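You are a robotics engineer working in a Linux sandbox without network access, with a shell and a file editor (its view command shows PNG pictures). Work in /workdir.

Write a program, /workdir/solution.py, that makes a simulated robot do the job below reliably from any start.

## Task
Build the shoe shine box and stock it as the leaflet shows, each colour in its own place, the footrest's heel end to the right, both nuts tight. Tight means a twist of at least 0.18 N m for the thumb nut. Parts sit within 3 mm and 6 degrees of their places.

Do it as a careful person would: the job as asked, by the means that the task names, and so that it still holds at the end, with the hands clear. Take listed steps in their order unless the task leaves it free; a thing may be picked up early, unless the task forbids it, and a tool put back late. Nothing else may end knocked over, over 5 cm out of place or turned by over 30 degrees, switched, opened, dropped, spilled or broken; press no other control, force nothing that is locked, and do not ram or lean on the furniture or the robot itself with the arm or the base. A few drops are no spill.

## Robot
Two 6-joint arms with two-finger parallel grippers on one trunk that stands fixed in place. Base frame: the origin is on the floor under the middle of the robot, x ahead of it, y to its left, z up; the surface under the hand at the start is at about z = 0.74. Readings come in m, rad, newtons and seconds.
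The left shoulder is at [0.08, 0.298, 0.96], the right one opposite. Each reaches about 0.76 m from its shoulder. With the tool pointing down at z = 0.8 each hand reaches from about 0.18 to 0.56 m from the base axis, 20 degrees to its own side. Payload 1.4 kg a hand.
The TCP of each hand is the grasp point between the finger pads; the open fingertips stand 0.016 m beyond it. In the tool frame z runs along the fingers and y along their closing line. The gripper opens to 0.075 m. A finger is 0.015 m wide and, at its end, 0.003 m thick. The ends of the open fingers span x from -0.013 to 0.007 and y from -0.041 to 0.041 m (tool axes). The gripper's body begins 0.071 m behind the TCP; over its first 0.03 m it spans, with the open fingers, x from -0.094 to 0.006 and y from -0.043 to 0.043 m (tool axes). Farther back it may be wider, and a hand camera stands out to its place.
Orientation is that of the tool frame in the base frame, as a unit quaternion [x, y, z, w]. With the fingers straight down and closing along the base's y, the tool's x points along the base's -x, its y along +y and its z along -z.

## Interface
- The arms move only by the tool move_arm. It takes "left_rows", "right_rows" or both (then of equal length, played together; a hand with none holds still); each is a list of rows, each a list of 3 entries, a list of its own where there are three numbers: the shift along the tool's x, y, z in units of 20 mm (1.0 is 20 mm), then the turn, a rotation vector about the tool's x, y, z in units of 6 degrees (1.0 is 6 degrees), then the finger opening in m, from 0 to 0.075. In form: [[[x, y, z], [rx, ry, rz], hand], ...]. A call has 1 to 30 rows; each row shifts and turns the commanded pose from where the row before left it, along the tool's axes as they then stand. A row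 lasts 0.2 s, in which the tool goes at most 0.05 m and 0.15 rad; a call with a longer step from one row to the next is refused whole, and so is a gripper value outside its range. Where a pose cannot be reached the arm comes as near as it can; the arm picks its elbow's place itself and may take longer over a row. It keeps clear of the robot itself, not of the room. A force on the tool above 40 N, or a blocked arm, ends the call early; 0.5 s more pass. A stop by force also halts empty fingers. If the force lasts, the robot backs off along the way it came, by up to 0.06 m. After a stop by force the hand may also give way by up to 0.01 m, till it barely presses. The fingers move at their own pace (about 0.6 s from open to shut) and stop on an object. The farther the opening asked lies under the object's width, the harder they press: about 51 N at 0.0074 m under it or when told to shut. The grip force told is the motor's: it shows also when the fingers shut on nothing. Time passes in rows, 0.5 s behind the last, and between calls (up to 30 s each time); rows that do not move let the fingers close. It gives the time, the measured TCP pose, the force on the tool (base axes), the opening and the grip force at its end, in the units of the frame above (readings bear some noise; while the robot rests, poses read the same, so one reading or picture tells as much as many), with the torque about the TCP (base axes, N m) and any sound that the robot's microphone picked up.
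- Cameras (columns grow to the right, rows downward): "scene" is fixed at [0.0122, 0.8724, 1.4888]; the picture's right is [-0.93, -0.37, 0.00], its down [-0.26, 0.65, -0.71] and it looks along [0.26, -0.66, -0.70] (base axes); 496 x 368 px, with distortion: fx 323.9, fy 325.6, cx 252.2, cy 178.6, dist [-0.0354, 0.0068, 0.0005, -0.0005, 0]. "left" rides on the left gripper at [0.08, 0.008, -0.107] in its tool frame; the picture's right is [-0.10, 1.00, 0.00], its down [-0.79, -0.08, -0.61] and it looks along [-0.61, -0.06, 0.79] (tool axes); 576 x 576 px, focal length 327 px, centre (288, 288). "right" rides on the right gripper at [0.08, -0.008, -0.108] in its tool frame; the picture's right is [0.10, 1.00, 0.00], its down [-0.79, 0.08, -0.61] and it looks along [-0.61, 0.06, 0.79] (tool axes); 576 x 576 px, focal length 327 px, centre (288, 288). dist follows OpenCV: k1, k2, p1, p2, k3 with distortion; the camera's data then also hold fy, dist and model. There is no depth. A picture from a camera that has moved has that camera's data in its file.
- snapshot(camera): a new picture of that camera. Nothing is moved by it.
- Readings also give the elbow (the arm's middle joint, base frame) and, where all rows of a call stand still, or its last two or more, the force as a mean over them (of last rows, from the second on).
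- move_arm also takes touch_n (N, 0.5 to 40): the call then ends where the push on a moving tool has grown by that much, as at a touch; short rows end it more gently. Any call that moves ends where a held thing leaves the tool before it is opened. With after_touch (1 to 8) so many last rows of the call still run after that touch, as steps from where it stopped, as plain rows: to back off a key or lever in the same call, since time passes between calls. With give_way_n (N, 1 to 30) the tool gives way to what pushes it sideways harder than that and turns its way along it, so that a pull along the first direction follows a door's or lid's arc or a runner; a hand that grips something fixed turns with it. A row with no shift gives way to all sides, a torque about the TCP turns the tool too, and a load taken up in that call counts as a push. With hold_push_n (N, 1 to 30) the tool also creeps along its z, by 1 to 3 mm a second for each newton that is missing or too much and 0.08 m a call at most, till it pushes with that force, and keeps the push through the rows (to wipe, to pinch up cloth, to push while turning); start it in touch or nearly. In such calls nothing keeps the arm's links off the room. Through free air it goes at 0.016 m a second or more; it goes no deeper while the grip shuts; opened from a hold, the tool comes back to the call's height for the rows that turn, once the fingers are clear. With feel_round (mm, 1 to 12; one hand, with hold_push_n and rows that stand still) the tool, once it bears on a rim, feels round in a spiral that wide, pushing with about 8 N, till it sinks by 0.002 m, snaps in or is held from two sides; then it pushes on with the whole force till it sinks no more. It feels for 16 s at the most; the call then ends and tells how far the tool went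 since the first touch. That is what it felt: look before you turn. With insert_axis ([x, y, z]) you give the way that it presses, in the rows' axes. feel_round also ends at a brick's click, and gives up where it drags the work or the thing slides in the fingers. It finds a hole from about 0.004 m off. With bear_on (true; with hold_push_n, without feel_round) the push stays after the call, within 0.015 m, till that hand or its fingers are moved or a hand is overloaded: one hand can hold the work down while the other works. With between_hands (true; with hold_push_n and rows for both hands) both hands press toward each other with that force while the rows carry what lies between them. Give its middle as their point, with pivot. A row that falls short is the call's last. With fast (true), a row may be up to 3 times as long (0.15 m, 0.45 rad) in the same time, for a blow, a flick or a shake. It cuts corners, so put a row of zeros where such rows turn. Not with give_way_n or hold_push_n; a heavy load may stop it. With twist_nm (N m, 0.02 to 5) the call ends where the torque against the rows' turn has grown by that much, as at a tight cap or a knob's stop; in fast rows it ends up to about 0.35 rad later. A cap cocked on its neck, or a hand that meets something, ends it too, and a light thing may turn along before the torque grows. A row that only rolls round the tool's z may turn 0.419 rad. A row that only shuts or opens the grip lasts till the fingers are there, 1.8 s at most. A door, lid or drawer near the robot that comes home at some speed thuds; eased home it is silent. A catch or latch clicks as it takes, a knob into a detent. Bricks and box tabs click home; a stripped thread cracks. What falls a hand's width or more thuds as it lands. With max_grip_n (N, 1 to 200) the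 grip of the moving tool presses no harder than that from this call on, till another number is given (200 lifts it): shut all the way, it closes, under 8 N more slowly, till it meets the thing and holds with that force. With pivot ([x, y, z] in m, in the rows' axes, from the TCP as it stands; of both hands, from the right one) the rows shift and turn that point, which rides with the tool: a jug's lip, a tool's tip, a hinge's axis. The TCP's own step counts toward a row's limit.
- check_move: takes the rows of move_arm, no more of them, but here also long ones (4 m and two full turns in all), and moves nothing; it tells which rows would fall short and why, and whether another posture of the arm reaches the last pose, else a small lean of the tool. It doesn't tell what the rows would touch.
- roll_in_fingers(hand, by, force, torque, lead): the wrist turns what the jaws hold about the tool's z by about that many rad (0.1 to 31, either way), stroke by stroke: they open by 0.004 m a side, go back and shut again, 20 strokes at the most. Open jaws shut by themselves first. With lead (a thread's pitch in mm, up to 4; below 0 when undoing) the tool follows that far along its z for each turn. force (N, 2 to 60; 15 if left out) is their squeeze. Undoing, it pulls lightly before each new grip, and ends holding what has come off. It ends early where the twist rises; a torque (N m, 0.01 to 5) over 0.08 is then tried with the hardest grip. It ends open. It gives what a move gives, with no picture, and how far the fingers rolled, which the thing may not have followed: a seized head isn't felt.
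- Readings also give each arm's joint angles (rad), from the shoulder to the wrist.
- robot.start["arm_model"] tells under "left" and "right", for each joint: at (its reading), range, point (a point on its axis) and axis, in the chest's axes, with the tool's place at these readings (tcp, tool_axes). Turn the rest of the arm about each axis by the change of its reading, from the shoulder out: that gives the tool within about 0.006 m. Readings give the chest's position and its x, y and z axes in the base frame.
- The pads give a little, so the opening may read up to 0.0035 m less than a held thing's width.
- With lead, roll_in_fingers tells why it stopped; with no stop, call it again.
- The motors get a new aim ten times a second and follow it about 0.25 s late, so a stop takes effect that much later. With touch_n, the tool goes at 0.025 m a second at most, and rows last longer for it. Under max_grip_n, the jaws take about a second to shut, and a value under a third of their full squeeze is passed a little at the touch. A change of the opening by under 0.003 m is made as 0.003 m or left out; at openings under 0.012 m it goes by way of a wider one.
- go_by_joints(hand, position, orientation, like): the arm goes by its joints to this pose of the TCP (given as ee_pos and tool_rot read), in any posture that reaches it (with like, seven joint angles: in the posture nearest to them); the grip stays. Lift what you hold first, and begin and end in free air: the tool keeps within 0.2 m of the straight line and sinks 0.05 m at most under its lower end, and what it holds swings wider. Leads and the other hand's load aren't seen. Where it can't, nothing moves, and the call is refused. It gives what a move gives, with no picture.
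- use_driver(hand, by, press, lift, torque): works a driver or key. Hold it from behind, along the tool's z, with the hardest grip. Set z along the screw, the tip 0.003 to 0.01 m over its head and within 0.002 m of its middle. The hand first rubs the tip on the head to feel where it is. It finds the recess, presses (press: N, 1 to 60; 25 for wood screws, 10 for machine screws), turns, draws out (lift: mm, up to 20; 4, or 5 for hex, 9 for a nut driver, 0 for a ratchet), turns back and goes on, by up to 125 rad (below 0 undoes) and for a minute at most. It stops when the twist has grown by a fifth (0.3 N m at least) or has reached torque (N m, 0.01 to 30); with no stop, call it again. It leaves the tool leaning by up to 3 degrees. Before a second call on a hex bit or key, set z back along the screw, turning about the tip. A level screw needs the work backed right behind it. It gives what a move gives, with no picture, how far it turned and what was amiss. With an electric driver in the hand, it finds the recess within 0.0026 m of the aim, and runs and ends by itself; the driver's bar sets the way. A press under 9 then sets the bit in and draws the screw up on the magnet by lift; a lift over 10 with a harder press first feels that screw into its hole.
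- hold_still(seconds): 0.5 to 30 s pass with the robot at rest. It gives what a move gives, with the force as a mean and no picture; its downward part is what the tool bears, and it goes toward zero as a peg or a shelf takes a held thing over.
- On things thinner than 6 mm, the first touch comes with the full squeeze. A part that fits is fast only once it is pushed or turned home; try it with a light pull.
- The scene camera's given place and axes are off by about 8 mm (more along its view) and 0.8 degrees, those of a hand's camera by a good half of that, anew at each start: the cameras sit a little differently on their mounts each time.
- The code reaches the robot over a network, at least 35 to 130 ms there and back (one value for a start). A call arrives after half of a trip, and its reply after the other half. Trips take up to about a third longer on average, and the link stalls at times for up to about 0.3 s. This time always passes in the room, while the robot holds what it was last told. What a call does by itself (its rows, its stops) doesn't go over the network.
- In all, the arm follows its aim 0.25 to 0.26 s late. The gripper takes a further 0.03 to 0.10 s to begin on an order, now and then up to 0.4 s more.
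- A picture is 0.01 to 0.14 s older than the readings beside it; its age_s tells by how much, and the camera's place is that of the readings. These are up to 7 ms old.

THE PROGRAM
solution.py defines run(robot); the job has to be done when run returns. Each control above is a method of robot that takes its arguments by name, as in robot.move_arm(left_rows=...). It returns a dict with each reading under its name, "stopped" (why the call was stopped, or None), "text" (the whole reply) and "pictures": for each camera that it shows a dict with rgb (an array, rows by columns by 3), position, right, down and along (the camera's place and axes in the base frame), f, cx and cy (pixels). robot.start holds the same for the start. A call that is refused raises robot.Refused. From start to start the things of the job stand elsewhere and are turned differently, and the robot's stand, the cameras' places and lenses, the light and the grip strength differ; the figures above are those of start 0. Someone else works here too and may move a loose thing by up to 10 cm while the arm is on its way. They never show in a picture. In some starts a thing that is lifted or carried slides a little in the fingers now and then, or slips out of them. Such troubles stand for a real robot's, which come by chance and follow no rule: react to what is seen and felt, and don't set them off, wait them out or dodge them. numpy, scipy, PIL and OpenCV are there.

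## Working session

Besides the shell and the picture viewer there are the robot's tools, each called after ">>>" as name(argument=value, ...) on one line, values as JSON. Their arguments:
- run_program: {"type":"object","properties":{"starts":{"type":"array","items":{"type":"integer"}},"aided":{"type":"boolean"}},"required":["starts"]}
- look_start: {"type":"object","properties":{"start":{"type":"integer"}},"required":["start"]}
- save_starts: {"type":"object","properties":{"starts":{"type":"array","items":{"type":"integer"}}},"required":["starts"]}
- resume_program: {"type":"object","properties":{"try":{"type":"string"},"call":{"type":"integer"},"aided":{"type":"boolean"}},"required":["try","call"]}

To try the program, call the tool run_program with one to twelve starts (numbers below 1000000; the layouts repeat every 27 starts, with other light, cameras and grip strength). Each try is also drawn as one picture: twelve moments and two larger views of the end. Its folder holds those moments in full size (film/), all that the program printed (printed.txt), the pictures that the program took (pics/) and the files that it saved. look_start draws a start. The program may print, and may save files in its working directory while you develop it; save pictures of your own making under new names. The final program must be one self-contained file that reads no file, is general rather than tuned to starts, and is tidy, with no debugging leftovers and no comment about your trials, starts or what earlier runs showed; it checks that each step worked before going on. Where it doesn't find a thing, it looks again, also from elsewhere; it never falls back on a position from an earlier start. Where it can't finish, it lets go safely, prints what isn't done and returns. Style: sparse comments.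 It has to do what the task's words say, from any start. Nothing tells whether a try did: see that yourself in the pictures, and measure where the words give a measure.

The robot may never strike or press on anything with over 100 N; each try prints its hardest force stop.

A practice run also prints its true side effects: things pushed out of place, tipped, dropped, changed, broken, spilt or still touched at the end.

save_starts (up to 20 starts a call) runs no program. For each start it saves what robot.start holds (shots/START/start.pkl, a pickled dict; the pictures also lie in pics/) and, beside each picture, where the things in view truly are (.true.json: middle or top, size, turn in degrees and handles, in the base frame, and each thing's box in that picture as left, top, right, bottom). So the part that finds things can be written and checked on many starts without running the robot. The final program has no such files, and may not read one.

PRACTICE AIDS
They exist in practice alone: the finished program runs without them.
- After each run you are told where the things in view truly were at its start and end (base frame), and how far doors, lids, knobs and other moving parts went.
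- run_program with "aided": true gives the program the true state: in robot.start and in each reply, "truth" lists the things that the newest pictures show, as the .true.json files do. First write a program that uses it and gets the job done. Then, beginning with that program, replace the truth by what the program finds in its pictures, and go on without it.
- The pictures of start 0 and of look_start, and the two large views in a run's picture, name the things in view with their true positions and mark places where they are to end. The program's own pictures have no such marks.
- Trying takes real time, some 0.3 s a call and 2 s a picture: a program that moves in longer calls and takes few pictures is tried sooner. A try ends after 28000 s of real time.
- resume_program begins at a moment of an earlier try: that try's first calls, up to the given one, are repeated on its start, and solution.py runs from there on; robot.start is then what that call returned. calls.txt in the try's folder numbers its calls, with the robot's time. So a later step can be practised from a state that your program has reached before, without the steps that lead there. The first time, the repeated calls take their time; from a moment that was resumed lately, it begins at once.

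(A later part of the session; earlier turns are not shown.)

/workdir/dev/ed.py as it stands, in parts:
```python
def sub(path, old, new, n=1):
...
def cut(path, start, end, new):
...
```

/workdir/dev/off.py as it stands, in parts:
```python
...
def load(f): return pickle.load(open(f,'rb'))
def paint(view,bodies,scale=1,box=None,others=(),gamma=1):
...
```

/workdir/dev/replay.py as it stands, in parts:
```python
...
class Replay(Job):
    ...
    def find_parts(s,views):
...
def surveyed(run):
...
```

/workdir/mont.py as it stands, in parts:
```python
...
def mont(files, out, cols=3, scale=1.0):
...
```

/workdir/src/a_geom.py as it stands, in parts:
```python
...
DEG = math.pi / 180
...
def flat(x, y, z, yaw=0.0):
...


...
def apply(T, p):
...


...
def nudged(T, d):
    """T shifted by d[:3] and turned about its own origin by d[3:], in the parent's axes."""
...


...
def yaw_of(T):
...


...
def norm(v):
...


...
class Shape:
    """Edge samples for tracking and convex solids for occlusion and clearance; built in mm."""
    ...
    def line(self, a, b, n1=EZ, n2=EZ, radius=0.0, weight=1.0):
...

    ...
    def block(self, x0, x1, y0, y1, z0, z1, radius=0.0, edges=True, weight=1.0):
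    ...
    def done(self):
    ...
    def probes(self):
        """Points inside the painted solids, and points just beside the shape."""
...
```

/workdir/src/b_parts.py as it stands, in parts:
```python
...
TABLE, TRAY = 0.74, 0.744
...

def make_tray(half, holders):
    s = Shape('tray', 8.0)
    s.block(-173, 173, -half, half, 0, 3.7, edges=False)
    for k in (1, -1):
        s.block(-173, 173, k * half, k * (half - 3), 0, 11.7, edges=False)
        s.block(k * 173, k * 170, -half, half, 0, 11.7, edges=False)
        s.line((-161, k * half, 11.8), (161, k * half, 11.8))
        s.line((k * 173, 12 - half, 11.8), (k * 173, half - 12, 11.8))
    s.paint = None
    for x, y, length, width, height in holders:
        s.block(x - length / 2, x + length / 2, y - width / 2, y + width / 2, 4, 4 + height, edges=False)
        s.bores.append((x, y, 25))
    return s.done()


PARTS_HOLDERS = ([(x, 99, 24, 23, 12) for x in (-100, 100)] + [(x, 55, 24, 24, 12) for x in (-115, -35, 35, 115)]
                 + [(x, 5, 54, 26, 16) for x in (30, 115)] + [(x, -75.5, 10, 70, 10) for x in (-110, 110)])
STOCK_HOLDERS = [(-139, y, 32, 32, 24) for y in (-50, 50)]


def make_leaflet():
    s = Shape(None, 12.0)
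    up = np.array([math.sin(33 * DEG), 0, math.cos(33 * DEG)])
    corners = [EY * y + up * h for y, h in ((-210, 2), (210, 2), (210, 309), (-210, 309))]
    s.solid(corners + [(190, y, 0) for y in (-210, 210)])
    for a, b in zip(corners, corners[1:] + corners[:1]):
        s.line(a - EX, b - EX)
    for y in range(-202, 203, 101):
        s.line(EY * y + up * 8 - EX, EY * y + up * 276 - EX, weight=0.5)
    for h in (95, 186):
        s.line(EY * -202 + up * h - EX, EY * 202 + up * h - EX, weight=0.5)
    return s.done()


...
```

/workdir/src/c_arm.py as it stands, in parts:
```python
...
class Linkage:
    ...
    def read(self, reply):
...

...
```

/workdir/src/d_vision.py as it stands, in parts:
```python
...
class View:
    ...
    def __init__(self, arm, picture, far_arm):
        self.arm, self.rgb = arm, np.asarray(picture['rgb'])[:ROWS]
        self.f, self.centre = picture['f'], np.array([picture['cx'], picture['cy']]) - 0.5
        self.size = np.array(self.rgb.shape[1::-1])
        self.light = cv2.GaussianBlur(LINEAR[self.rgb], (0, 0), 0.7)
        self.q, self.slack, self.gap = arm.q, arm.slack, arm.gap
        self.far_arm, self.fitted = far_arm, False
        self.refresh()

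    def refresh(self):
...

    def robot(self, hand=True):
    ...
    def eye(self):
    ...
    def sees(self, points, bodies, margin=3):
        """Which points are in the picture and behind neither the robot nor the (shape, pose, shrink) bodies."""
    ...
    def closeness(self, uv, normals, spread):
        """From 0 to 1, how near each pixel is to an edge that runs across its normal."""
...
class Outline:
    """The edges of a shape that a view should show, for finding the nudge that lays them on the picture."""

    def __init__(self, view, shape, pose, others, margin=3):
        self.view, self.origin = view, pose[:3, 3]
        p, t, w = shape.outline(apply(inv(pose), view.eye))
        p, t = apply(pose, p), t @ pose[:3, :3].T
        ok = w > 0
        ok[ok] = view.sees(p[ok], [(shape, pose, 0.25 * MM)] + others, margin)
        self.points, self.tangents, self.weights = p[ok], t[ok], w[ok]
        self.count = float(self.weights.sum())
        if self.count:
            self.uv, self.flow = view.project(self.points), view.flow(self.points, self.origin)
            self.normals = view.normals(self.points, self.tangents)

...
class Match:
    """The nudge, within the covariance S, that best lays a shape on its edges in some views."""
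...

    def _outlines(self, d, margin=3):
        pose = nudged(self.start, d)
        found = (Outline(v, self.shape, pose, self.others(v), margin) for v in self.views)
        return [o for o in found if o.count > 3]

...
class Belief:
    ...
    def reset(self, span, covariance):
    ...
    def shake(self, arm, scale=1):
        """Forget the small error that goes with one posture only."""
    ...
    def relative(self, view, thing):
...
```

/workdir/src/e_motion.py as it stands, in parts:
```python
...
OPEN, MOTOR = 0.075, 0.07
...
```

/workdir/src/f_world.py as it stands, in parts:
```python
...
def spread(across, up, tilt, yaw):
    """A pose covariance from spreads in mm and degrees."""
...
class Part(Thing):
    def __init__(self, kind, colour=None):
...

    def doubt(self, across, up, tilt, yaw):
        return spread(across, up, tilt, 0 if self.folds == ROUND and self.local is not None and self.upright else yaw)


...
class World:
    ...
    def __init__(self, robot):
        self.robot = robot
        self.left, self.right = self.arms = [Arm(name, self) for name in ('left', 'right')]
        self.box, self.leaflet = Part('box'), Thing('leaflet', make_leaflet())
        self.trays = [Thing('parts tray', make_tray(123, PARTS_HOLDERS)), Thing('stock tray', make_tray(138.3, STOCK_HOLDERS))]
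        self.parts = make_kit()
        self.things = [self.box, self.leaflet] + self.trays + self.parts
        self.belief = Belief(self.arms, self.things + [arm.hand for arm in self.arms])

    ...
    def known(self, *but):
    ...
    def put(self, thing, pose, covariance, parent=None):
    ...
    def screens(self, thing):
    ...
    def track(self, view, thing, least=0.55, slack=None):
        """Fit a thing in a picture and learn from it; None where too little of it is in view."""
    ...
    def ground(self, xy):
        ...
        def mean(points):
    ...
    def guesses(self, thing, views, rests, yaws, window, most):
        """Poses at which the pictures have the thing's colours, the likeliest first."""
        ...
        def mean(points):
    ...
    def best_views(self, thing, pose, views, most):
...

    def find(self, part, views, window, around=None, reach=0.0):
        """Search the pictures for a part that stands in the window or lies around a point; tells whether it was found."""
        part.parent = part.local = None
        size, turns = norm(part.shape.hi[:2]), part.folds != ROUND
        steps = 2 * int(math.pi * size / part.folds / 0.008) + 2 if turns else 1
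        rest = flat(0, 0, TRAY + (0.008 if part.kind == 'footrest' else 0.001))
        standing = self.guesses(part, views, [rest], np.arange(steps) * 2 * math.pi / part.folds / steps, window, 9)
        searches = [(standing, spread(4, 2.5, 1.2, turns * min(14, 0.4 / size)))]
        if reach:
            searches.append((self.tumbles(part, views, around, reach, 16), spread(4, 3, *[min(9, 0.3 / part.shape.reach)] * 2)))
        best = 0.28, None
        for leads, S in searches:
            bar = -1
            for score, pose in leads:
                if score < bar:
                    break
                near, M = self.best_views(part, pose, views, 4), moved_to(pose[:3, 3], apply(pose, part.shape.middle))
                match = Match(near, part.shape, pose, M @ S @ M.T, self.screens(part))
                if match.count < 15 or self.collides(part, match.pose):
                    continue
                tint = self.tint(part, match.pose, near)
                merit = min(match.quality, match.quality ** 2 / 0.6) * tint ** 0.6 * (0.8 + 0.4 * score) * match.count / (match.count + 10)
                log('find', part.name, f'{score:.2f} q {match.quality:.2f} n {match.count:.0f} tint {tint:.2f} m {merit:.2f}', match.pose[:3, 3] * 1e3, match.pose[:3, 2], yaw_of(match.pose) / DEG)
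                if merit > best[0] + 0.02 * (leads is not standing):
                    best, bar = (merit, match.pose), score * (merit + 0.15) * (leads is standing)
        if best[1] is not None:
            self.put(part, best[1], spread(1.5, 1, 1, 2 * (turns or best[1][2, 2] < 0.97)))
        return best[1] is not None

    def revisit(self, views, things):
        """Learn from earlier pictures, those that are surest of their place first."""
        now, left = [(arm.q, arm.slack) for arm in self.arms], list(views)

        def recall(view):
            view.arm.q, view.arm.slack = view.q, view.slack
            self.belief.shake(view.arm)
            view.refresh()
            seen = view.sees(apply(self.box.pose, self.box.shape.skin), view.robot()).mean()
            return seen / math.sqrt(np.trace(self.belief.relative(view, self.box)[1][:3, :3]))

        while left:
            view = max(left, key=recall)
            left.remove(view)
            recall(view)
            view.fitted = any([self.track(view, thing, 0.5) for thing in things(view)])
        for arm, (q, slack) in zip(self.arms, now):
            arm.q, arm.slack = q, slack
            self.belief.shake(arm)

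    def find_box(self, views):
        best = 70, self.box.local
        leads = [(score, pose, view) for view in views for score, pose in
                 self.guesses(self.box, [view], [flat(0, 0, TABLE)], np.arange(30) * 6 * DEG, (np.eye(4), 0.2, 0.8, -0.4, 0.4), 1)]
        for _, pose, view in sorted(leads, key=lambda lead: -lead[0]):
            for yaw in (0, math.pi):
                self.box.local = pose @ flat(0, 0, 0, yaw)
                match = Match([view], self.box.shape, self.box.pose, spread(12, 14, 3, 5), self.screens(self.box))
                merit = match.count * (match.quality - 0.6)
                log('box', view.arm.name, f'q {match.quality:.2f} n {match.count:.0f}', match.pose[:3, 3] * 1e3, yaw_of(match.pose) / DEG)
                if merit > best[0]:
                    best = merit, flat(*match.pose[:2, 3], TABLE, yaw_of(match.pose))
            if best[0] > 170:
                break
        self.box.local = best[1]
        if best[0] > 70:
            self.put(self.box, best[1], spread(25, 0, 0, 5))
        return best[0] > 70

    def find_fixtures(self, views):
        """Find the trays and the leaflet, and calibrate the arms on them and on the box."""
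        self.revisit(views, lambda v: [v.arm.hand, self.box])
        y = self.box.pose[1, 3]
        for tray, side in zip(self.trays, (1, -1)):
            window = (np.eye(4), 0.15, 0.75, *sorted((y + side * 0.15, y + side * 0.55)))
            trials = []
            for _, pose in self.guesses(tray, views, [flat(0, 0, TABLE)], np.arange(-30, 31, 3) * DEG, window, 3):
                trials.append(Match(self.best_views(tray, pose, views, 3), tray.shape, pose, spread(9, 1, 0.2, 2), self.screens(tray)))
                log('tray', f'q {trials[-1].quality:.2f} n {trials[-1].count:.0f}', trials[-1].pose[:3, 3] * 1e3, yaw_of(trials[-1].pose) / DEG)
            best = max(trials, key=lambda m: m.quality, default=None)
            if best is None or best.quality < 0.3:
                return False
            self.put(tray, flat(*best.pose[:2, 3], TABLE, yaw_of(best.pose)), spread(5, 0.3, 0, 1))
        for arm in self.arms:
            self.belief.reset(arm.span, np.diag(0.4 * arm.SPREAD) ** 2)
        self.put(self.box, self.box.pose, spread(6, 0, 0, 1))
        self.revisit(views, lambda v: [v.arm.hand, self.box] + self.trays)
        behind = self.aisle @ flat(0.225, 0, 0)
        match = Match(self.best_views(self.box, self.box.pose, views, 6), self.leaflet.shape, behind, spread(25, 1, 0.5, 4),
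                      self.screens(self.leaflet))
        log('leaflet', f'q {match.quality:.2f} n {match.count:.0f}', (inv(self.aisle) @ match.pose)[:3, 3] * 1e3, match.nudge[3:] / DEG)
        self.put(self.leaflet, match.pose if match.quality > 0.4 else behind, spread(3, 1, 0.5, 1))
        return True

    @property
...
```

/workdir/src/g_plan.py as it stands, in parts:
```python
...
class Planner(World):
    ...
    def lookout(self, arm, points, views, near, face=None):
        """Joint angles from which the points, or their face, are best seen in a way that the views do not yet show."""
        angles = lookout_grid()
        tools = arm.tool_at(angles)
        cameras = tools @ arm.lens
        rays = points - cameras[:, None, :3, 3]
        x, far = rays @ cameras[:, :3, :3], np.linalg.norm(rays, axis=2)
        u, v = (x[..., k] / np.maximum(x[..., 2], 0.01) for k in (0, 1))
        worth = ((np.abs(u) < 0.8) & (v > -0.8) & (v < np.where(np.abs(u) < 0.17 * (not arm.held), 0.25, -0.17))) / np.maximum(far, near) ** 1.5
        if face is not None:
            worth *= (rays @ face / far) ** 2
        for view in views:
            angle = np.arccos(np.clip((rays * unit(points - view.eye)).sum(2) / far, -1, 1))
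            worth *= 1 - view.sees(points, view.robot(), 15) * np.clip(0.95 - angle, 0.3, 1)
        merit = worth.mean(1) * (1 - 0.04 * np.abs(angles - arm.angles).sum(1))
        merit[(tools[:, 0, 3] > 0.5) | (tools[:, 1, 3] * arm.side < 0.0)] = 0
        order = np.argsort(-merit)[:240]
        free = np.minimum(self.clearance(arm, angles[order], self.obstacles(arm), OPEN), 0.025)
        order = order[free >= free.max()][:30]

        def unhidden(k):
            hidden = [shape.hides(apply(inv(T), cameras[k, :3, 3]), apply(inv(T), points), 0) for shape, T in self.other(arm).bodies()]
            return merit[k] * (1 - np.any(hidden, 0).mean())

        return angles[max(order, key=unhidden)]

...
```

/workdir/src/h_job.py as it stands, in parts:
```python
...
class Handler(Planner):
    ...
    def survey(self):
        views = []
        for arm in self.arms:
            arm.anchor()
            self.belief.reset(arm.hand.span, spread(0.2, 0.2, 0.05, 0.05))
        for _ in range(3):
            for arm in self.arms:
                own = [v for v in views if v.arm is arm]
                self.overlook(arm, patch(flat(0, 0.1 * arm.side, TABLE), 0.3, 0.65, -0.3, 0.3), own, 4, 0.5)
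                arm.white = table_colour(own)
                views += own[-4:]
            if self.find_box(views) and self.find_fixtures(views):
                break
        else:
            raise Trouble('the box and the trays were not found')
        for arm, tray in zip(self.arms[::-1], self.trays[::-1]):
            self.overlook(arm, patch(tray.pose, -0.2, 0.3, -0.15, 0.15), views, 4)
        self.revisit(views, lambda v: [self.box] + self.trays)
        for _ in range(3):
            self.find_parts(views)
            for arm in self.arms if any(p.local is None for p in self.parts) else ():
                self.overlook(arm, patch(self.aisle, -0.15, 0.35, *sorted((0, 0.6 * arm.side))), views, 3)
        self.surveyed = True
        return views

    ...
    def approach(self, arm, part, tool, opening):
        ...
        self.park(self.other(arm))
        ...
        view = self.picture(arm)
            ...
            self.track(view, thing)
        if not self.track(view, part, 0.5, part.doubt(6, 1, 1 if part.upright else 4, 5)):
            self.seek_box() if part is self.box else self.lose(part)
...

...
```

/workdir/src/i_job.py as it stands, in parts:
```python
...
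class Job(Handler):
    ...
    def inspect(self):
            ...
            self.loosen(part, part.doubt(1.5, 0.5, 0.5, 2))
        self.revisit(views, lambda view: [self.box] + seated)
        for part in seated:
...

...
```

```bash
cd /workdir && export OMP_NUM_THREADS=1 OPENBLAS_NUM_THREADS=1 && cp -r src tmp/src_v5 && cat > tmp/e.py <<'E'
exec(open('/workdir/dev/ed.py').read())
cut('b_parts','def make_tray','def make_leaflet','''def make_tray(half, holders):
    s = Shape('tray', 8.0)
    s.block(-173, 173, -half, half, 0, 3.7, edges=False)
    for k in (1, -1):
        s.block(-173, 173, k * half, k * (half - 3), 0, 11.8, edges=False)
        s.block(k * 173, k * 170, -half, half, 0, 11.8, edges=False)
        for z, weight in ((11.9, 1), (0, 0.3)):
            s.line((-161, k * half, z), (161, k * half, z), weight=weight)
            s.line((k * 173, 12 - half, z), (k * 173, half - 12, z), weight=weight)
    s.paint, s.step = None, 5.0
    for x, y, length, width, height in holders:
        s.block(x - length / 2, x + length / 2, y - width / 2, y + width / 2, 4, 4 + height, edges=height > 10, weight=0.6)
        s.bores.append((x, y, 25))
    return s.done()


PARTS_HOLDERS = ([(x, y, 23.7, 23.9, 11.7) for x, y in ((-100, 100), (100, 100), (-115, 55), (-35, 55), (35, 55), (115, 55))]
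                 + [(x, 5, 53.7, 26, 15.2) for x in (30, 115)] + [(x, -75.3, 10, 70, 9.5) for x in (-110, 110)])
STOCK_HOLDERS = [(-138.5, y, 31.5, 31.5, 23.8) for y in (-50, 50)]


''')
sub('f_world','make_tray(138.3,','make_tray(138,')
cut('f_world','    def revisit','    def find_box','''    def revisit(self, views, things):
        """Learn from earlier pictures, those that are surest of their place first."""
        now, left = [(arm.q, arm.slack) for arm in self.arms], list(views)

        def recall(view):
            view.arm.q, view.arm.slack = view.q, view.slack
            self.belief.shake(view.arm)
            view.refresh()
            return sum(view.sees(apply(t.pose, t.shape.probes[0]), view.robot()).mean() ** 2 / np.trace(self.belief.relative(view, t)[1][:3, :3])
                       for t in things if t not in self.parts)

        while left:
            view = max(left, key=recall)
            left.remove(view)
            recall(view)
            for thing in [view.arm.hand] * (view.gap > OPEN - 0.001) + things:
                self.track(view, thing, 0.5)
        for arm, (q, slack) in zip(self.arms, now):
            arm.q, arm.slack = q, slack
            self.belief.shake(arm)

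''')
cut('f_world','    def find_fixtures','        behind =','''    def find_trays(self, views):
        """Put each tray where it fits a picture best; gives these pictures, or None if a tray is missing."""
        y, clearest = self.box.pose[1, 3], []
        for tray, side in zip(self.trays, (1, -1)):
            window, best = (np.eye(4), 0.15, 0.75, *sorted((y + side * 0.15, y + side * 0.55))), (0, None, None)
            for _, pose in self.guesses(tray, views, [flat(0, 0, TABLE)], np.arange(-30, 31, 3) * DEG, window, 3):
                for view in self.best_views(tray, pose, views, 3):
                    match = Match([view], tray.shape, pose, spread(12, 3, 0.6, 3), self.screens(tray))
                    log('tray', f'q {match.quality:.2f} n {match.count:.0f}', match.pose[:3, 3] * 1e3, yaw_of(match.pose) / DEG)
                    best = max(best, (match.count * (match.quality - 0.4), match.pose, view), key=lambda option: option[0])
            if best[0] < 10:
                return None
            self.put(tray, flat(*best[1][:2, 3], TABLE, yaw_of(best[1])), spread(8, 0.3, 0, 1.5))
            clearest.append(best[2])
        return clearest

    def calibrate(self, views):
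        """Learn the arms' errors from the box and the trays, and find the leaflet."""
        for arm in self.arms:
            self.belief.reset(arm.span, np.diag(0.4 * arm.SPREAD) ** 2)
        self.put(self.box, self.box.pose, spread(6, 0, 0, 1))
        self.revisit(views, [self.box])
        for tray, view in zip(self.trays, self.find_trays(views) or ()):
            self.revisit([view], [self.box, tray])
        for _ in range(2):
            self.revisit(views, [self.box] + self.trays)
''')
sub('f_world','''        self.put(self.leaflet, match.pose if match.quality > 0.4 else behind, spread(3, 1, 0.5, 1))
        return True
''','''        self.put(self.leaflet, match.pose if match.quality > 0.4 else behind, spread(3, 1, 0.5, 1))
''')
sub('h_job','''            if self.find_box(views) and self.find_fixtures(views):
                break
''','''            if self.find_box(views):
                self.revisit(views, [self.box])
                if self.find_trays(views):
                    break
''')
sub('h_job','self.revisit(views, lambda v: [self.box] + self.trays)','self.calibrate(views)')
sub('i_job','self.revisit(views, lambda view: [self.box] + seated)','self.revisit(views, [self.box] + seated)')
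sub('d_vision','self.far_arm, self.fitted = far_arm, False','self.far_arm = far_arm')
E
cat dev/ed.py; python3 tmp/e.py; grep -n fitted src/*.py
cat > dev/surv.py <<'E'
exec(open('/workdir/dev/replay.py').read())
rows=[]
def log(*a):
    if a[0]=='track' and 'tray' in a[2]: rows.append((a[2],float(a[3].split()[1])))
    if a[0]=='find': finds.append(a)
finds=[]
_find=Job.find
def find(s,part,*a,**k):
    finds.clear(); ok=_find(s,part,*a,**k)
    ms=np.array([float(r[2].split()[-1]) for r in finds]); k=int(np.argmax(ms)) if len(ms) else -1
    if not ok or ms[k]<.5: print('   weak',part.name,ok,'rank',k,finds[k][2] if len(ms) else '', np.round(finds[k][3]) if len(ms) else '')
    return ok
Job.find=find
def truth(n):
    out=[]
    for f in glob.glob(f'/workdir/shots/{n if n<40 else n%27}/pics/*.true.json'):
        for t in json.load(open(f))['things']:
            if 'centre' in t and not any(t['centre']==o['centre'] for o in out): out.append(t)
    return out
for r in sys.argv[1:]:
    t=time.time(); rows.clear(); job,views=surveyed(r); t1=time.time()
    print(r,[float(np.round(np.mean([q for m,q in rows[-24:] if m==n]),2)) for n in ('parts tray','stock tray')])
    Job.find_parts(job,views); errs=[]
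    for x in truth(int(r.split('start')[-1])):
        kind=x['name'].split()[-1]; c=[p for p in job.parts+[job.box] if p.local is not None and (p.kind==x['name'] or p.kind==kind)]
        if c:
            d=min((apply(p.pose,p.shape.middle)-x['centre'] for p in c),key=norm)*1e3; errs.append((x['name'],d))
    m=np.median([d for _,d in errs],0)
    print('   median',m.round(1),'off:',[(n,(d-m).round().tolist()) for n,d in errs if norm(d-m)>7],'%.0fs %.0fs'%(t1-t,time.time()-t1))
E
cat > par.sh <<'E'
#!/bin/bash
# par.sh script args... : splits the args over two processes
export OMP_NUM_THREADS=1 OPENBLAS_NUM_THREADS=1; s=$1; shift; n=$(( ($#+1)/2 ))
(timeout 560 python3 $s "${@:1:$n}" > /workdir/tmp/o1 2>&1 & timeout 560 python3 $s "${@:$((n+1))}" > /workdir/tmp/o2 2>&1; wait); cat /workdir/tmp/o1 /workdir/tmp/o2
E
chmod +x par.sh; ./par.sh dev/surv.py 027_start{6,8,10,13,15,16,17,19,20,21,22,24}
```

```text
def sub(path, old, new, n=1):
    path = '/workdir/src/' + path + '.py'; s = open(path).read()
    assert s.count(old) == n, (path, s.count(old), old)
    open(path, 'w').write(s.replace(old, new))
def cut(path, start, end, new):
    path = '/workdir/src/' + path + '.py'; s = open(path).read()
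    assert s.count(start) == 1, (path, s.count(start), start)
    i = s.index(start); j = len(s) if end is None else s.index(end, i + 1)
    open(path, 'w').write(s[:i] + new + s[j:])
src/i_job.py:50:        """The fitted parts on which this one is to sit; they have some play."""
027_start6 [0.64, 0.62]
   weak footrest True rank 1 0.31 q 0.66 n 1516 tint 0.70 m 0.49 [378. 248. 754.]
   weak flask True rank 1 0.28 q 0.65 n 575 tint 0.64 m 0.45 [ 662. -379.  744.]
   median [9.6 4.6 0.2] off: [('long divider', [-7.0, 0.0, 0.0]), ('lace box', [-167.0, 295.0, -16.0])] 8s 9s
027_start8 [0.64, 0.71]
   median [-7.8  8.4 -0. ] off: [('long divider', [-14.0, 4.0, 0.0]), ('short divider', [-13.0, 2.0, 1.0]), ('upright', [-13.0, 4.0, 1.0]), ('short divider', [-12.0, 5.0, 1.0]), ('upright', [-12.0, 6.0, 1.0]), ('footrest', [-11.0, 3.0, -0.0])] 8s 8s
027_start10 [0.72, 0.69]
   median [ 4.6 -3.3  0.3] off: [] 8s 7s
027_start13 [0.66, 0.67]
   weak footrest True rank 1 0.30 q 0.57 n 1420 tint 0.51 m 0.32 [329. 244. 754.]
   weak brown jar True rank 0 0.37 q 0.70 n 477 tint 0.59 m 0.47 [ 306. -237.  745.]
   median [-0.8  7.5  0.1] off: [('shine box', [-6.0, 3.0, -0.0]), ('long divider', [-18.0, -0.0, -0.0]), ('short divider', [-17.0, -2.0, 1.0]), ('upright', [-15.0, 1.0, 0.0]), ('short divider', [-17.0, 2.0, 1.0]), ('upright', [-15.0, 4.0, 0.0]), ('footrest', [-31.0, -3.0, -0.0])] 8s 9s
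027_start15 [0.68, 0.67]
   weak neutral jar True rank 0 0.37 q 0.79 n 418 tint 0.38 m 0.41 [ 388. -305.  744.]
   median [ 0.6  1.6 -0. ] off: [] 8s 9s
027_start16 [0.69, 0.65]
   weak neutral jar True rank 0 0.36 q 0.75 n 448 tint 0.49 m 0.45 [ 377. -267.  744.]
   median [-6.1  5.6  0. ] off: [('long divider', [-9.0, 1.0, -0.0]), ('short divider', [-8.0, 0.0, 1.0]), ('upright', [-8.0, 1.0, 0.0]), ('short divider', [-8.0, 2.0, 1.0]), ('upright', [-8.0, 2.0, 0.0])] 8s 8s
027_start17 [0.64, 0.65]
   weak brown jar True rank 0 0.39 q 0.74 n 480 tint 0.54 m 0.48 [ 389. -198.  745.]
   median [1.7 7.5 0.1] off: [('long divider', [-12.0, -0.0, 0.0]), ('short divider', [-11.0, -1.0, 1.0]), ('upright', [-10.0, 0.0, 0.0]), ('short divider', [-11.0, 1.0, 1.0]), ('upright', [-10.0, 2.0, 1.0]), ('footrest', [-8.0, -0.0, -0.0])] 8s 9s
027_start19 [0.66, 0.66]
   weak flask True rank 4 0.24 q 0.63 n 565 tint 0.70 m 0.45 [ 514. -521.  744.]
   weak black jar True rank 0 0.39 q 0.59 n 482 tint 0.86 m 0.49 [ 320. -456.  745.]
   median [-5.3  7.5  0.1] off: [('long divider', [-15.0, 3.0, 0.0]), ('short divider', [-15.0, 1.0, 1.0]), ('upright', [-13.0, 2.0, 0.0]), ('short divider', [-13.0, 3.0, 1.0]), ('upright', [-12.0, 5.0, 0.0]), ('footrest', [-10.0, 2.0, -0.0])] 8s 9s
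027_start20 [0.66, 0.68]
   weak flask True rank 1 0.32 q 0.66 n 592 tint 0.67 m 0.47 [ 758. -300.  744.]
   weak brown jar True rank 0 0.30 q 0.71 n 480 tint 0.54 m 0.45 [ 481. -155.  745.]
   median [6.  6.3 0.1] off: [('long divider', [-9.0, -1.0, -0.0]), ('short divider', [-8.0, -1.0, 0.0]), ('upright', [-8.0, 0.0, 0.0]), ('short divider', [-8.0, 1.0, 0.0]), ('upright', [-8.0, 1.0, 0.0])] 8s 10s
027_start21 [0.71, 0.73]
   weak neutral jar True rank 0 0.31 q 0.77 n 446 tint 0.53 m 0.48 [ 344. -341.  745.]
   median [ 5.1 -5.9  0.1] off: [] 8s 8s
027_start22 [0.59, 0.69]
   weak footrest True rank 3 0.30 q 0.62 n 1420 tint 0.72 m 0.46 [351. 262. 754.]
   median [6.  6.4 0.2] off: [('long divider', [-12.0, -0.0, 0.0]), ('short divider', [-11.0, -1.0, 1.0]), ('upright', [-10.0, 0.0, -0.0]), ('short divider', [-11.0, 2.0, 0.0]), ('upright', [-11.0, 2.0, 0.0]), ('footrest', [-8.0, -0.0, -0.0])] 9s 10s
027_start24 [0.62, 0.73]
   weak brown jar True rank 0 0.26 q 0.68 n 486 tint 0.48 m 0.39 [ 406. -132.  744.]
   median [-6.4  2.5  0.1] off: [('long divider', [-7.0, -0.0, -1.0]), ('cream jar', [-0.0, -68.0, 0.0])] 8s 9s
```

```bash
cd /workdir && export OMP_NUM_THREADS=1 OPENBLAS_NUM_THREADS=1 && cat > tmp/t1.py <<'E'
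exec(open('/workdir/dev/replay.py').read())
def log(*a):
    if a[0] in('find','colours') and sys.argv[2] in a[1]: print(*[np.round(x,1) if isinstance(x,np.ndarray) else x for x in a[1:4]])
job,views=surveyed(sys.argv[1]); Job.find_parts(job,views)
ims=[paint(views[int(k)],[(t.shape,t.pose) for t in job.known()],1.5) for k in sys.argv[4:]]
mont(ims,f'/workdir/tmp/{sys.argv[3]}.png',2,1)
E
(python3 tmp/t1.py 027_start24 jar a 8 9 10 11 > tmp/o1 & python3 tmp/t1.py 027_start13 footrest b 12 13 14 15 > tmp/o2; wait); cat tmp/o1 tmp/o2
```

```text
black jar 0.47 q 0.72 n 476 tint 0.69 m 0.56 [ 429.3 -269.7  744.8]
brown jar 0.26 q 0.68 n 486 tint 0.48 m 0.39 [ 406.  -131.5  744.3]
brown jar 0.25 q 0.61 n 308 tint 0.61 m 0.39 [643.2 128.7 746.5]
brown jar 0.24 q 0.53 n 414 tint 0.57 m 0.29 [671.1 -27.8 745.9]
brown jar 0.21 q 0.55 n 420 tint 0.36 m 0.23 [614.3 294.9 746.1]
brown jar 0.21 q 0.66 n 486 tint 0.49 m 0.37 [ 406.1 -131.8  744.4]
oxblood jar 0.60 q 0.72 n 463 tint 0.95 m 0.71 [ 441.4 -339.1  744.3]
neutral jar 0.54 q 0.72 n 467 tint 0.83 m 0.64 [ 404.3 -199.   744.2]
jar [[0.76, 0.05, 0.03, 0.06], [0.08, 0.53, 0.11, 0.13], [0.02, 0.03, 0.97, 0.02], [0.02, 0.04, 0.02, 0.84]]
footrest 0.31 q 0.50 n 1505 tint 0.47 m 0.24 [345.9 247.4 753.8]
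footrest 0.30 q 0.57 n 1420 tint 0.51 m 0.32 [328.6 244.3 753.9]
footrest 0.28 q 0.21 n 1540 tint 0.12 m 0.02 [ 361.3 -375.6  753.3]
footrest 0.27 q 0.20 n 1404 tint 0.28 m 0.03 [ 348.9 -382.4  751.5]
footrest 0.27 q 0.20 n 1528 tint 0.15 m 0.02 [ 350.8 -324.5  750.8]
footrest 0.27 q 0.20 n 1622 tint 0.15 m 0.02 [ 371.5 -292.3  755.3]
footrest 0.26 q 0.48 n 1346 tint 0.36 m 0.19 [306.  240.  755.1]
footrest 0.26 q 0.23 n 1486 tint 0.20 m 0.03 [ 387.1 -327.2  755.4]
footrest 0.26 q 0.30 n 1471 tint 0.07 m 0.03 [ 304.2 -311.7  750.7]
```

View /workdir/tmp/a.png

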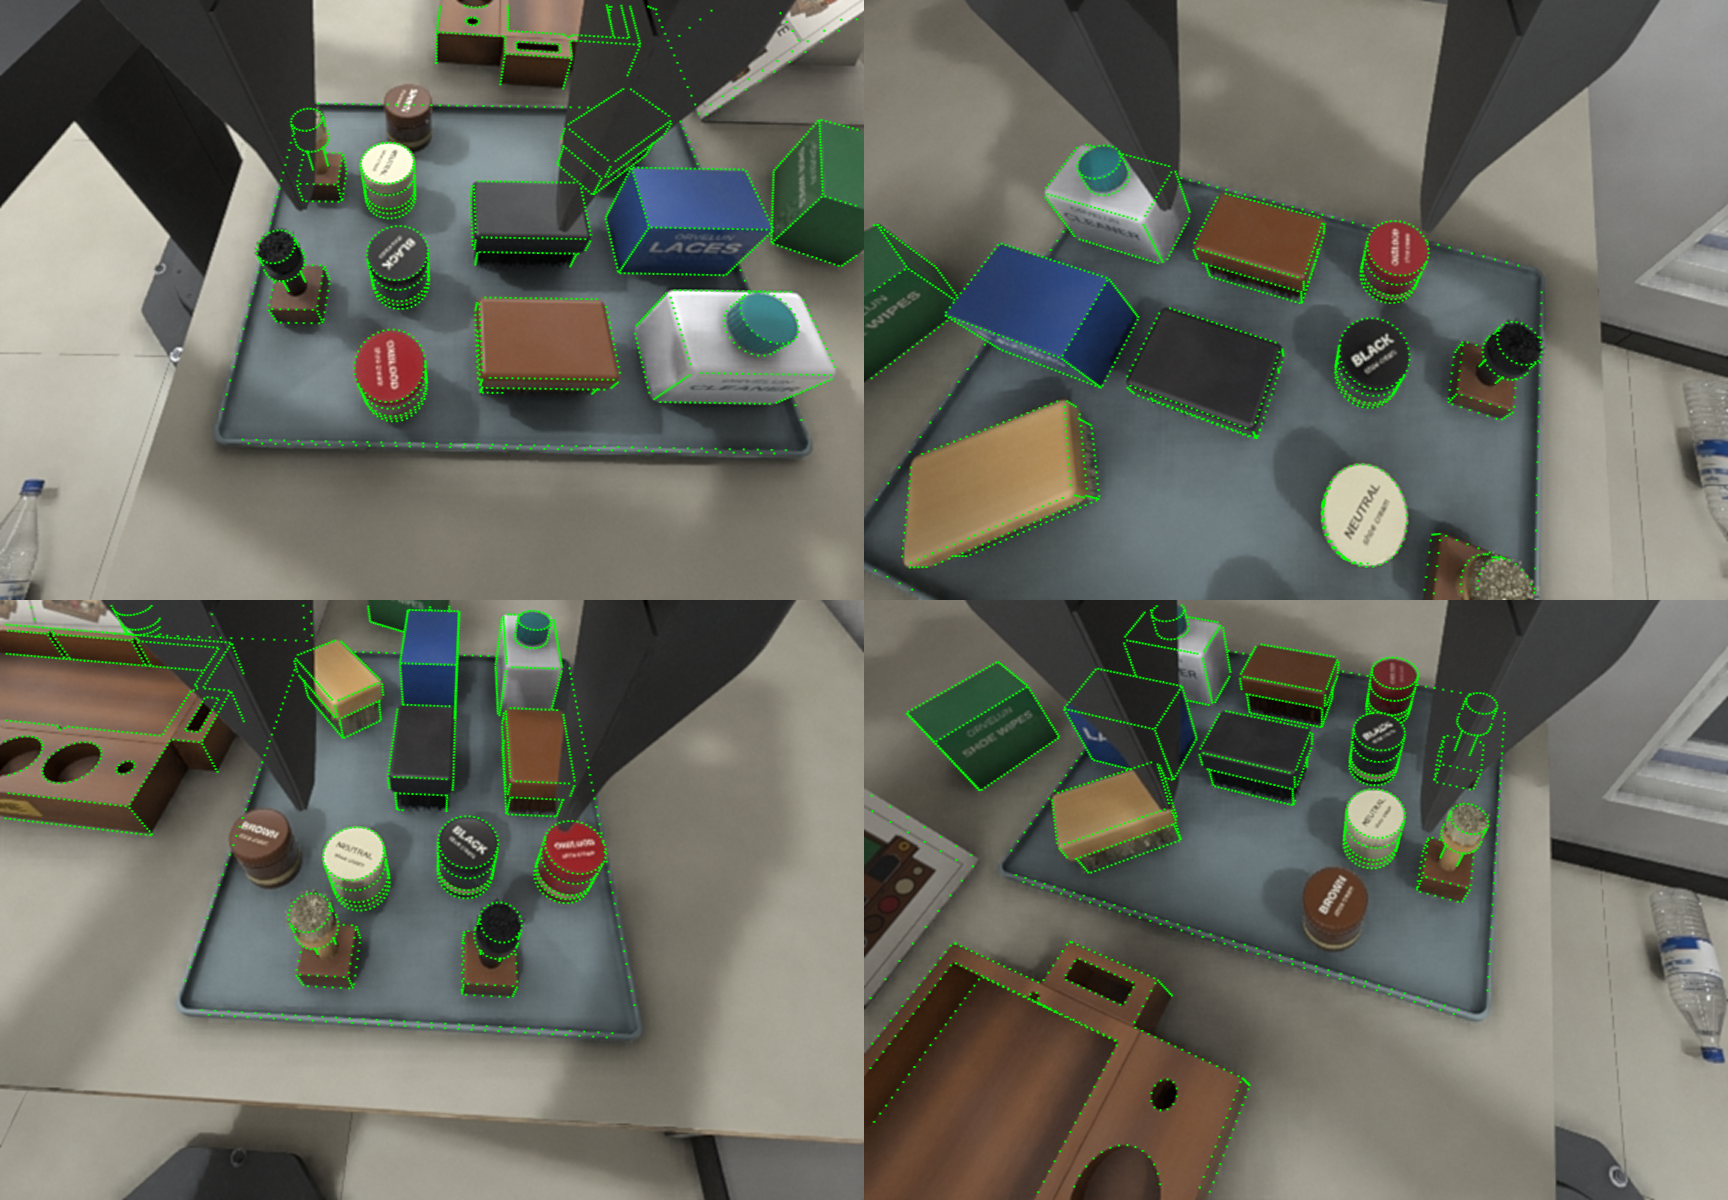

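View /workdir/tmp/b.png

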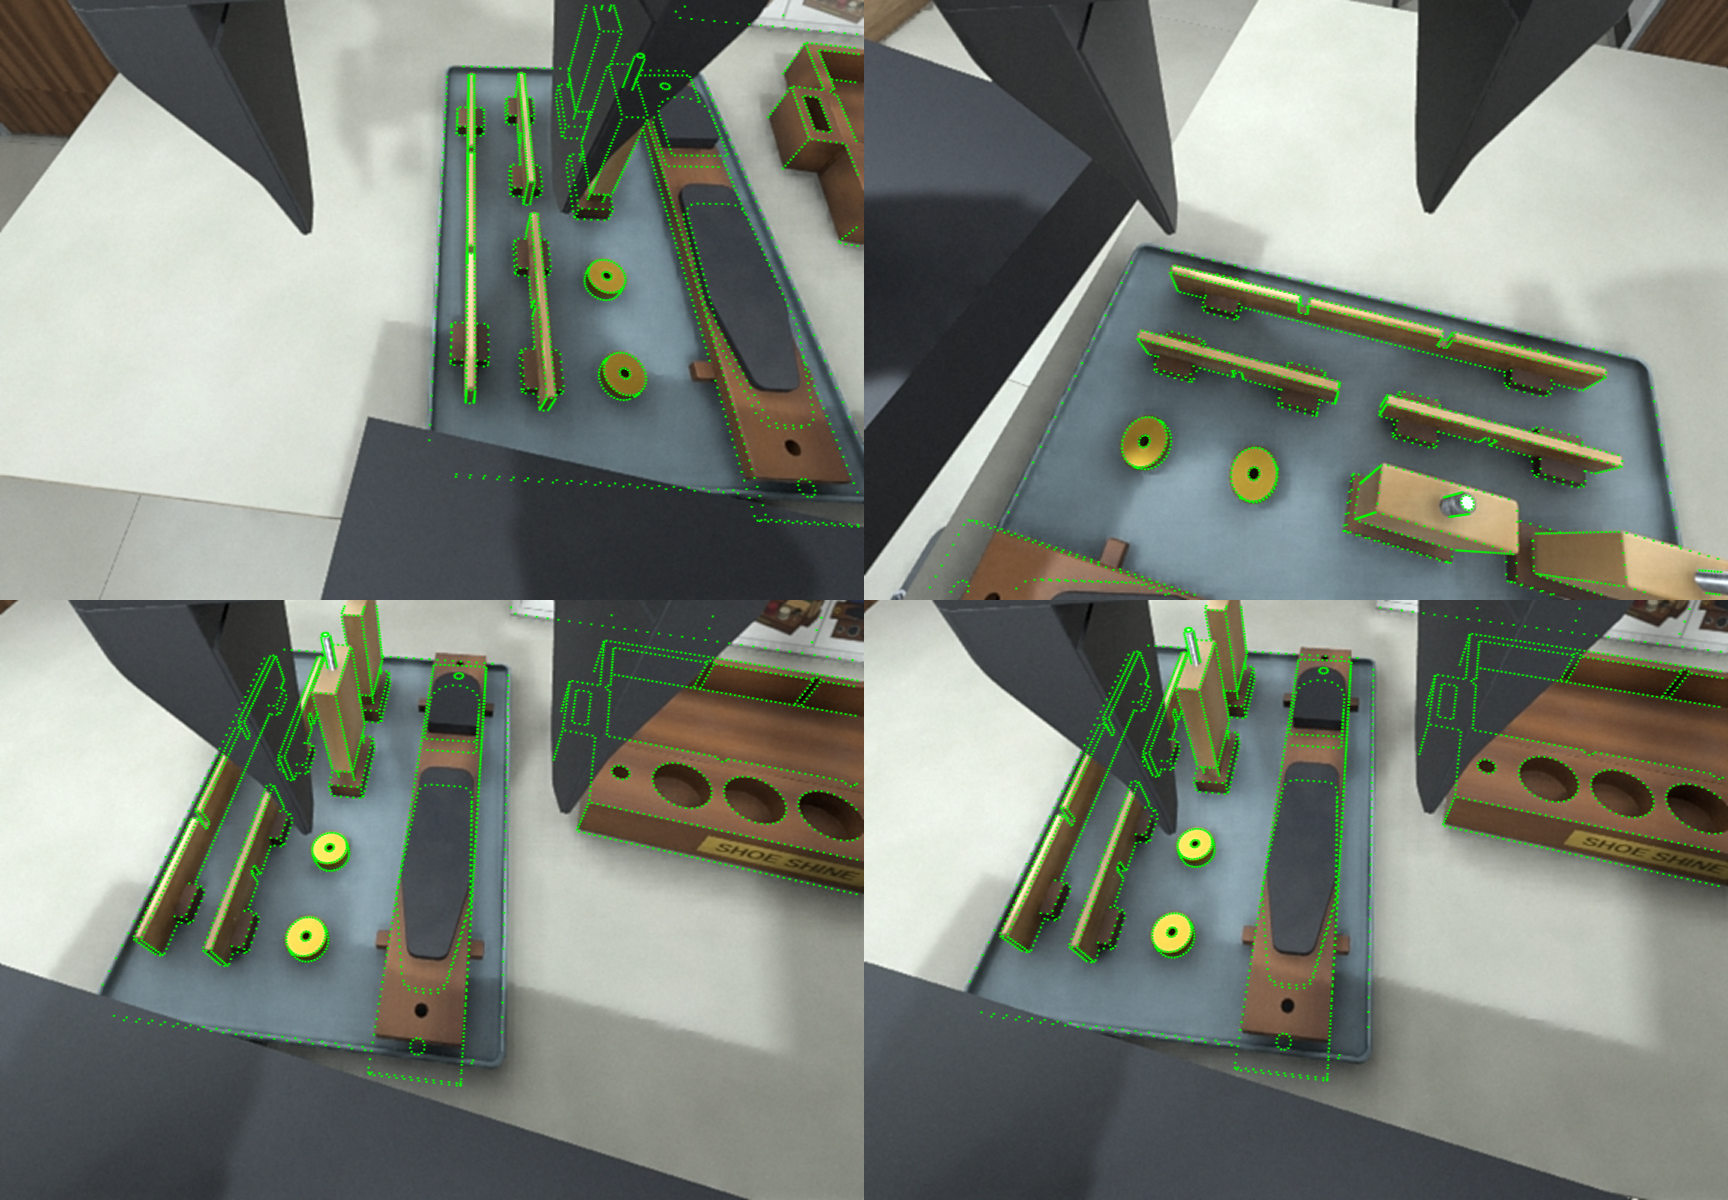

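```bash
cd /workdir && export OMP_NUM_THREADS=1 OPENBLAS_NUM_THREADS=1 && cat > tmp/e.py <<'E'
exec(open('/workdir/dev/ed.py').read())
sub('d_vision','''    def _outlines(self, d, margin=3):
        pose = nudged(self.start, d)
        found = (Outline(v, self.shape, pose, self.others(v), margin) for v in self.views)
''','''    def luck(self):
        """The quality that the clutter in the pictures would give to any outline around here."""
        near = [o.view.closeness(o.uv + k * o.normals, o.normals, 0.9) for o in self._outlines(self.nudge) for k in (-7, -4, 4, 7)]
        return float(np.concatenate(near + [[0]]).mean())

    def _outlines(self, d):
        pose = nudged(self.start, d)
        found = (Outline(v, self.shape, pose, self.others(v)) for v in self.views)
''')
sub('d_vision','def __init__(self, view, shape, pose, others, margin=3):','def __init__(self, view, shape, pose, others):')
sub('d_vision','+ others, margin)','+ others)')
sub('f_world','''    def doubt(self,''','''    def lengthwise(self, pose):
        """How far a long part may be mistaken along itself."""
        slip = np.r_[pose[:3, 0], 0, 0, 0] * 0.08 * self.shape.hi[0]
        return np.outer(slip, slip)

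    def doubt(self,''')
sub('f_world','M @ S @ M.T, self.screens(part))','M @ S @ M.T + part.lengthwise(pose), self.screens(part))')
sub('f_world',"n {match.count:.0f} tint","n {match.count:.0f} luck {match.luck():.2f} tint")
sub('h_job','part.doubt(6, 1, 1 if part.upright else 4, 5))','part.doubt(6, 1, 1 if part.upright else 4, 5) + part.lengthwise(part.pose))')
sub('g_plan','''np.clip(0.95 - angle, 0.3, 1)
''','''np.clip(0.95 - angle, 0.3, 1)
            worth[np.linalg.norm(cameras[:, :3, 3] - view.eye, axis=1) < 0.05] *= 0.3
''')
E
python3 tmp/e.py; cat > dev/leads.py <<'E'
exec(open('/workdir/dev/replay.py').read())
src=open('/workdir/src/f_world.py').read(); i=src.index('    def find(self'); j=src.index('    def revisit')
import textwrap; exec(textwrap.dedent(src[i:j]).replace('if score < bar:','if 0:')); _find=find
finds=[]
def log(*a):
    if a[0]=='find': finds.append(a)
out=[]
def find(s,part,*a,**k):
    finds.clear(); ok=_find(s,part,*a,**k)
    for f in finds:
        w=f[2].split(); on=s.ground(f[3][:2]/1e3)==TRAY
        out.append((r,part.name,*[float(w[k]) for k in (0,2,4,6,8,10)],f[3],on,len(out)-finds.index(f) if 0 else calls[0]))
    calls[0]+=1
    return ok
Job.find=find; calls=[0]
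for r in sys.argv[1:]:
    out=[]; job,views=surveyed(r); Job.find_parts(job,views); pickle.dump((out,[(p.name,p.kind,p.pose) for p in job.parts]),open(f'/workdir/tmp/leads_{r}.pk','wb'))
E
./par.sh dev/leads.py 027_start{6,8,10,13,15,16,17,19,20,21,22,24}
cat > tmp/t5.py <<'E'
import pickle,glob,numpy as np
T,F=[],[]
for f in glob.glob('/workdir/tmp/leads_*.pk'):
    out,parts=pickle.load(open(f,'rb'))
    for o in out:
        good=any(n==o[1] and P is not None and np.linalg.norm(P[:3,3]*1e3-o[8])<1e-6 for n,k,P in parts)
        near=any(P is not None and np.linalg.norm(P[:2,3]*1e3-o[8][:2])<(40 if k not in('footrest','long divider') else 150) for n,k,P in parts)
        if good: T.append(o)
        elif not near: F.append(o)
pr=lambda o:print(o[0][9:],*o[1:8],o[8].round(),o[9])
for o in sorted(T,key=lambda o:o[7])[:14]: pr(o)
print('luck',np.percentile([o[5] for o in T],[50,90,100]))
for o in sorted(T,key=lambda o:-o[5])[:5]: pr(o)
print('false')
for o in sorted(F,key=lambda o:-o[7])[:22]: pr(o)
E
python3 tmp/t5.py
```

```text
24 brown jar 0.26 0.68 486.0 0.18 0.48 0.39 [ 406. -132.  744.] True
19 flask 0.24 0.61 559.0 0.11 0.7 0.43 [ 514. -522.  744.] True
20 brown jar 0.3 0.71 480.0 0.18 0.54 0.45 [ 480. -155.  745.] True
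6 flask 0.28 0.66 576.0 0.12 0.64 0.45 [ 663. -379.  744.] True
16 neutral jar 0.36 0.75 447.0 0.17 0.49 0.45 [ 376. -267.  744.] True
13 brown jar 0.37 0.7 477.0 0.21 0.59 0.47 [ 306. -237.  745.] True
20 flask 0.32 0.66 596.0 0.13 0.67 0.48 [ 758. -300.  744.] True
17 brown jar 0.39 0.74 480.0 0.19 0.55 0.48 [ 389. -198.  745.] True
21 neutral jar 0.31 0.78 447.0 0.16 0.53 0.48 [ 344. -341.  745.] True
6 footrest 0.31 0.66 1524.0 0.18 0.7 0.49 [378. 248. 754.] True
15 neutral jar 0.18 0.78 483.0 0.17 0.61 0.5 [ 388. -305.  744.] True
13 footrest 0.3 0.73 1315.0 0.21 0.63 0.5 [347. 248. 754.] True
13 flask 0.42 0.65 552.0 0.15 0.69 0.5 [ 562. -413.  744.] True
19 black jar 0.39 0.59 484.0 0.21 0.86 0.5 [ 320. -456.  745.] True
luck [0.16 0.25 0.33]
21 long divider 0.57 0.78 961.0 0.33 0.9 0.75 [557. 391. 746.] True
24 short divider 0.42 0.84 381.0 0.32 0.91 0.75 [433. 521. 746.] True
8 long divider 0.46 0.75 939.0 0.31 0.93 0.7 [562. 420. 746.] True
20 long divider 0.57 0.83 982.0 0.31 0.95 0.82 [437. 534. 746.] True
10 long divider 0.44 0.8 902.0 0.31 0.93 0.74 [516. 438. 746.] True
false
17 brown jar 0.27 0.55 422.0 0.24 0.68 0.35 [682. 119. 747.] False
10 brown jar 0.24 0.6 396.0 0.23 0.53 0.35 [671. -92. 743.] False
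8 brown jar 0.23 0.56 385.0 0.27 0.61 0.34 [ 738. -260.  745.] False
17 black dauber 0.21 0.6 141.0 0.24 0.54 0.34 [707. 112. 747.] False
15 brown jar 0.36 0.55 457.0 0.23 0.54 0.32 [ 738. -117.  746.] False
8 black dauber 0.19 0.62 134.0 0.21 0.48 0.32 [ 759. -116.  741.] False
16 brown jar 0.26 0.53 411.0 0.28 0.65 0.32 [695.  86. 744.] False
21 brown jar 0.21 0.54 365.0 0.26 0.61 0.31 [708.  12. 742.] False
10 brown jar 0.23 0.56 434.0 0.22 0.51 0.31 [677. -10. 742.] False
8 brown jar 0.23 0.52 416.0 0.23 0.58 0.28 [ 742. -103.  746.] False
13 brown jar 0.21 0.51 415.0 0.22 0.57 0.27 [640.  15. 746.] False
16 black dauber 0.26 0.47 80.0 0.11 0.8 0.27 [274. 677. 749.] False
20 brown jar 0.21 0.49 387.0 0.27 0.61 0.26 [811.  40. 747.] False
19 brown jar 0.23 0.54 420.0 0.24 0.45 0.26 [682.   6. 745.] False
17 brown jar 0.24 0.49 371.0 0.24 0.63 0.26 [707.  10. 745.] False
8 brown jar 0.27 0.51 457.0 0.26 0.46 0.24 [741.  63. 747.] False
17 brown jar 0.24 0.5 400.0 0.24 0.5 0.24 [669. 187. 742.] False
24 brown jar 0.21 0.55 415.0 0.28 0.37 0.24 [615. 295. 746.] False
24 natural dauber 0.19 0.76 37.0 0.18 0.27 0.24 [788. 384. 743.] False
8 brown jar 0.27 0.46 362.0 0.22 0.63 0.23 [ 737. -222.  745.] False
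20 brown jar 0.24 0.53 419.0 0.26 0.36 0.22 [701. 301. 745.] False
19 blue carton 0.29 0.46 459.0 0.12 0.53 0.21 [ 462. -420.  740.] True
```

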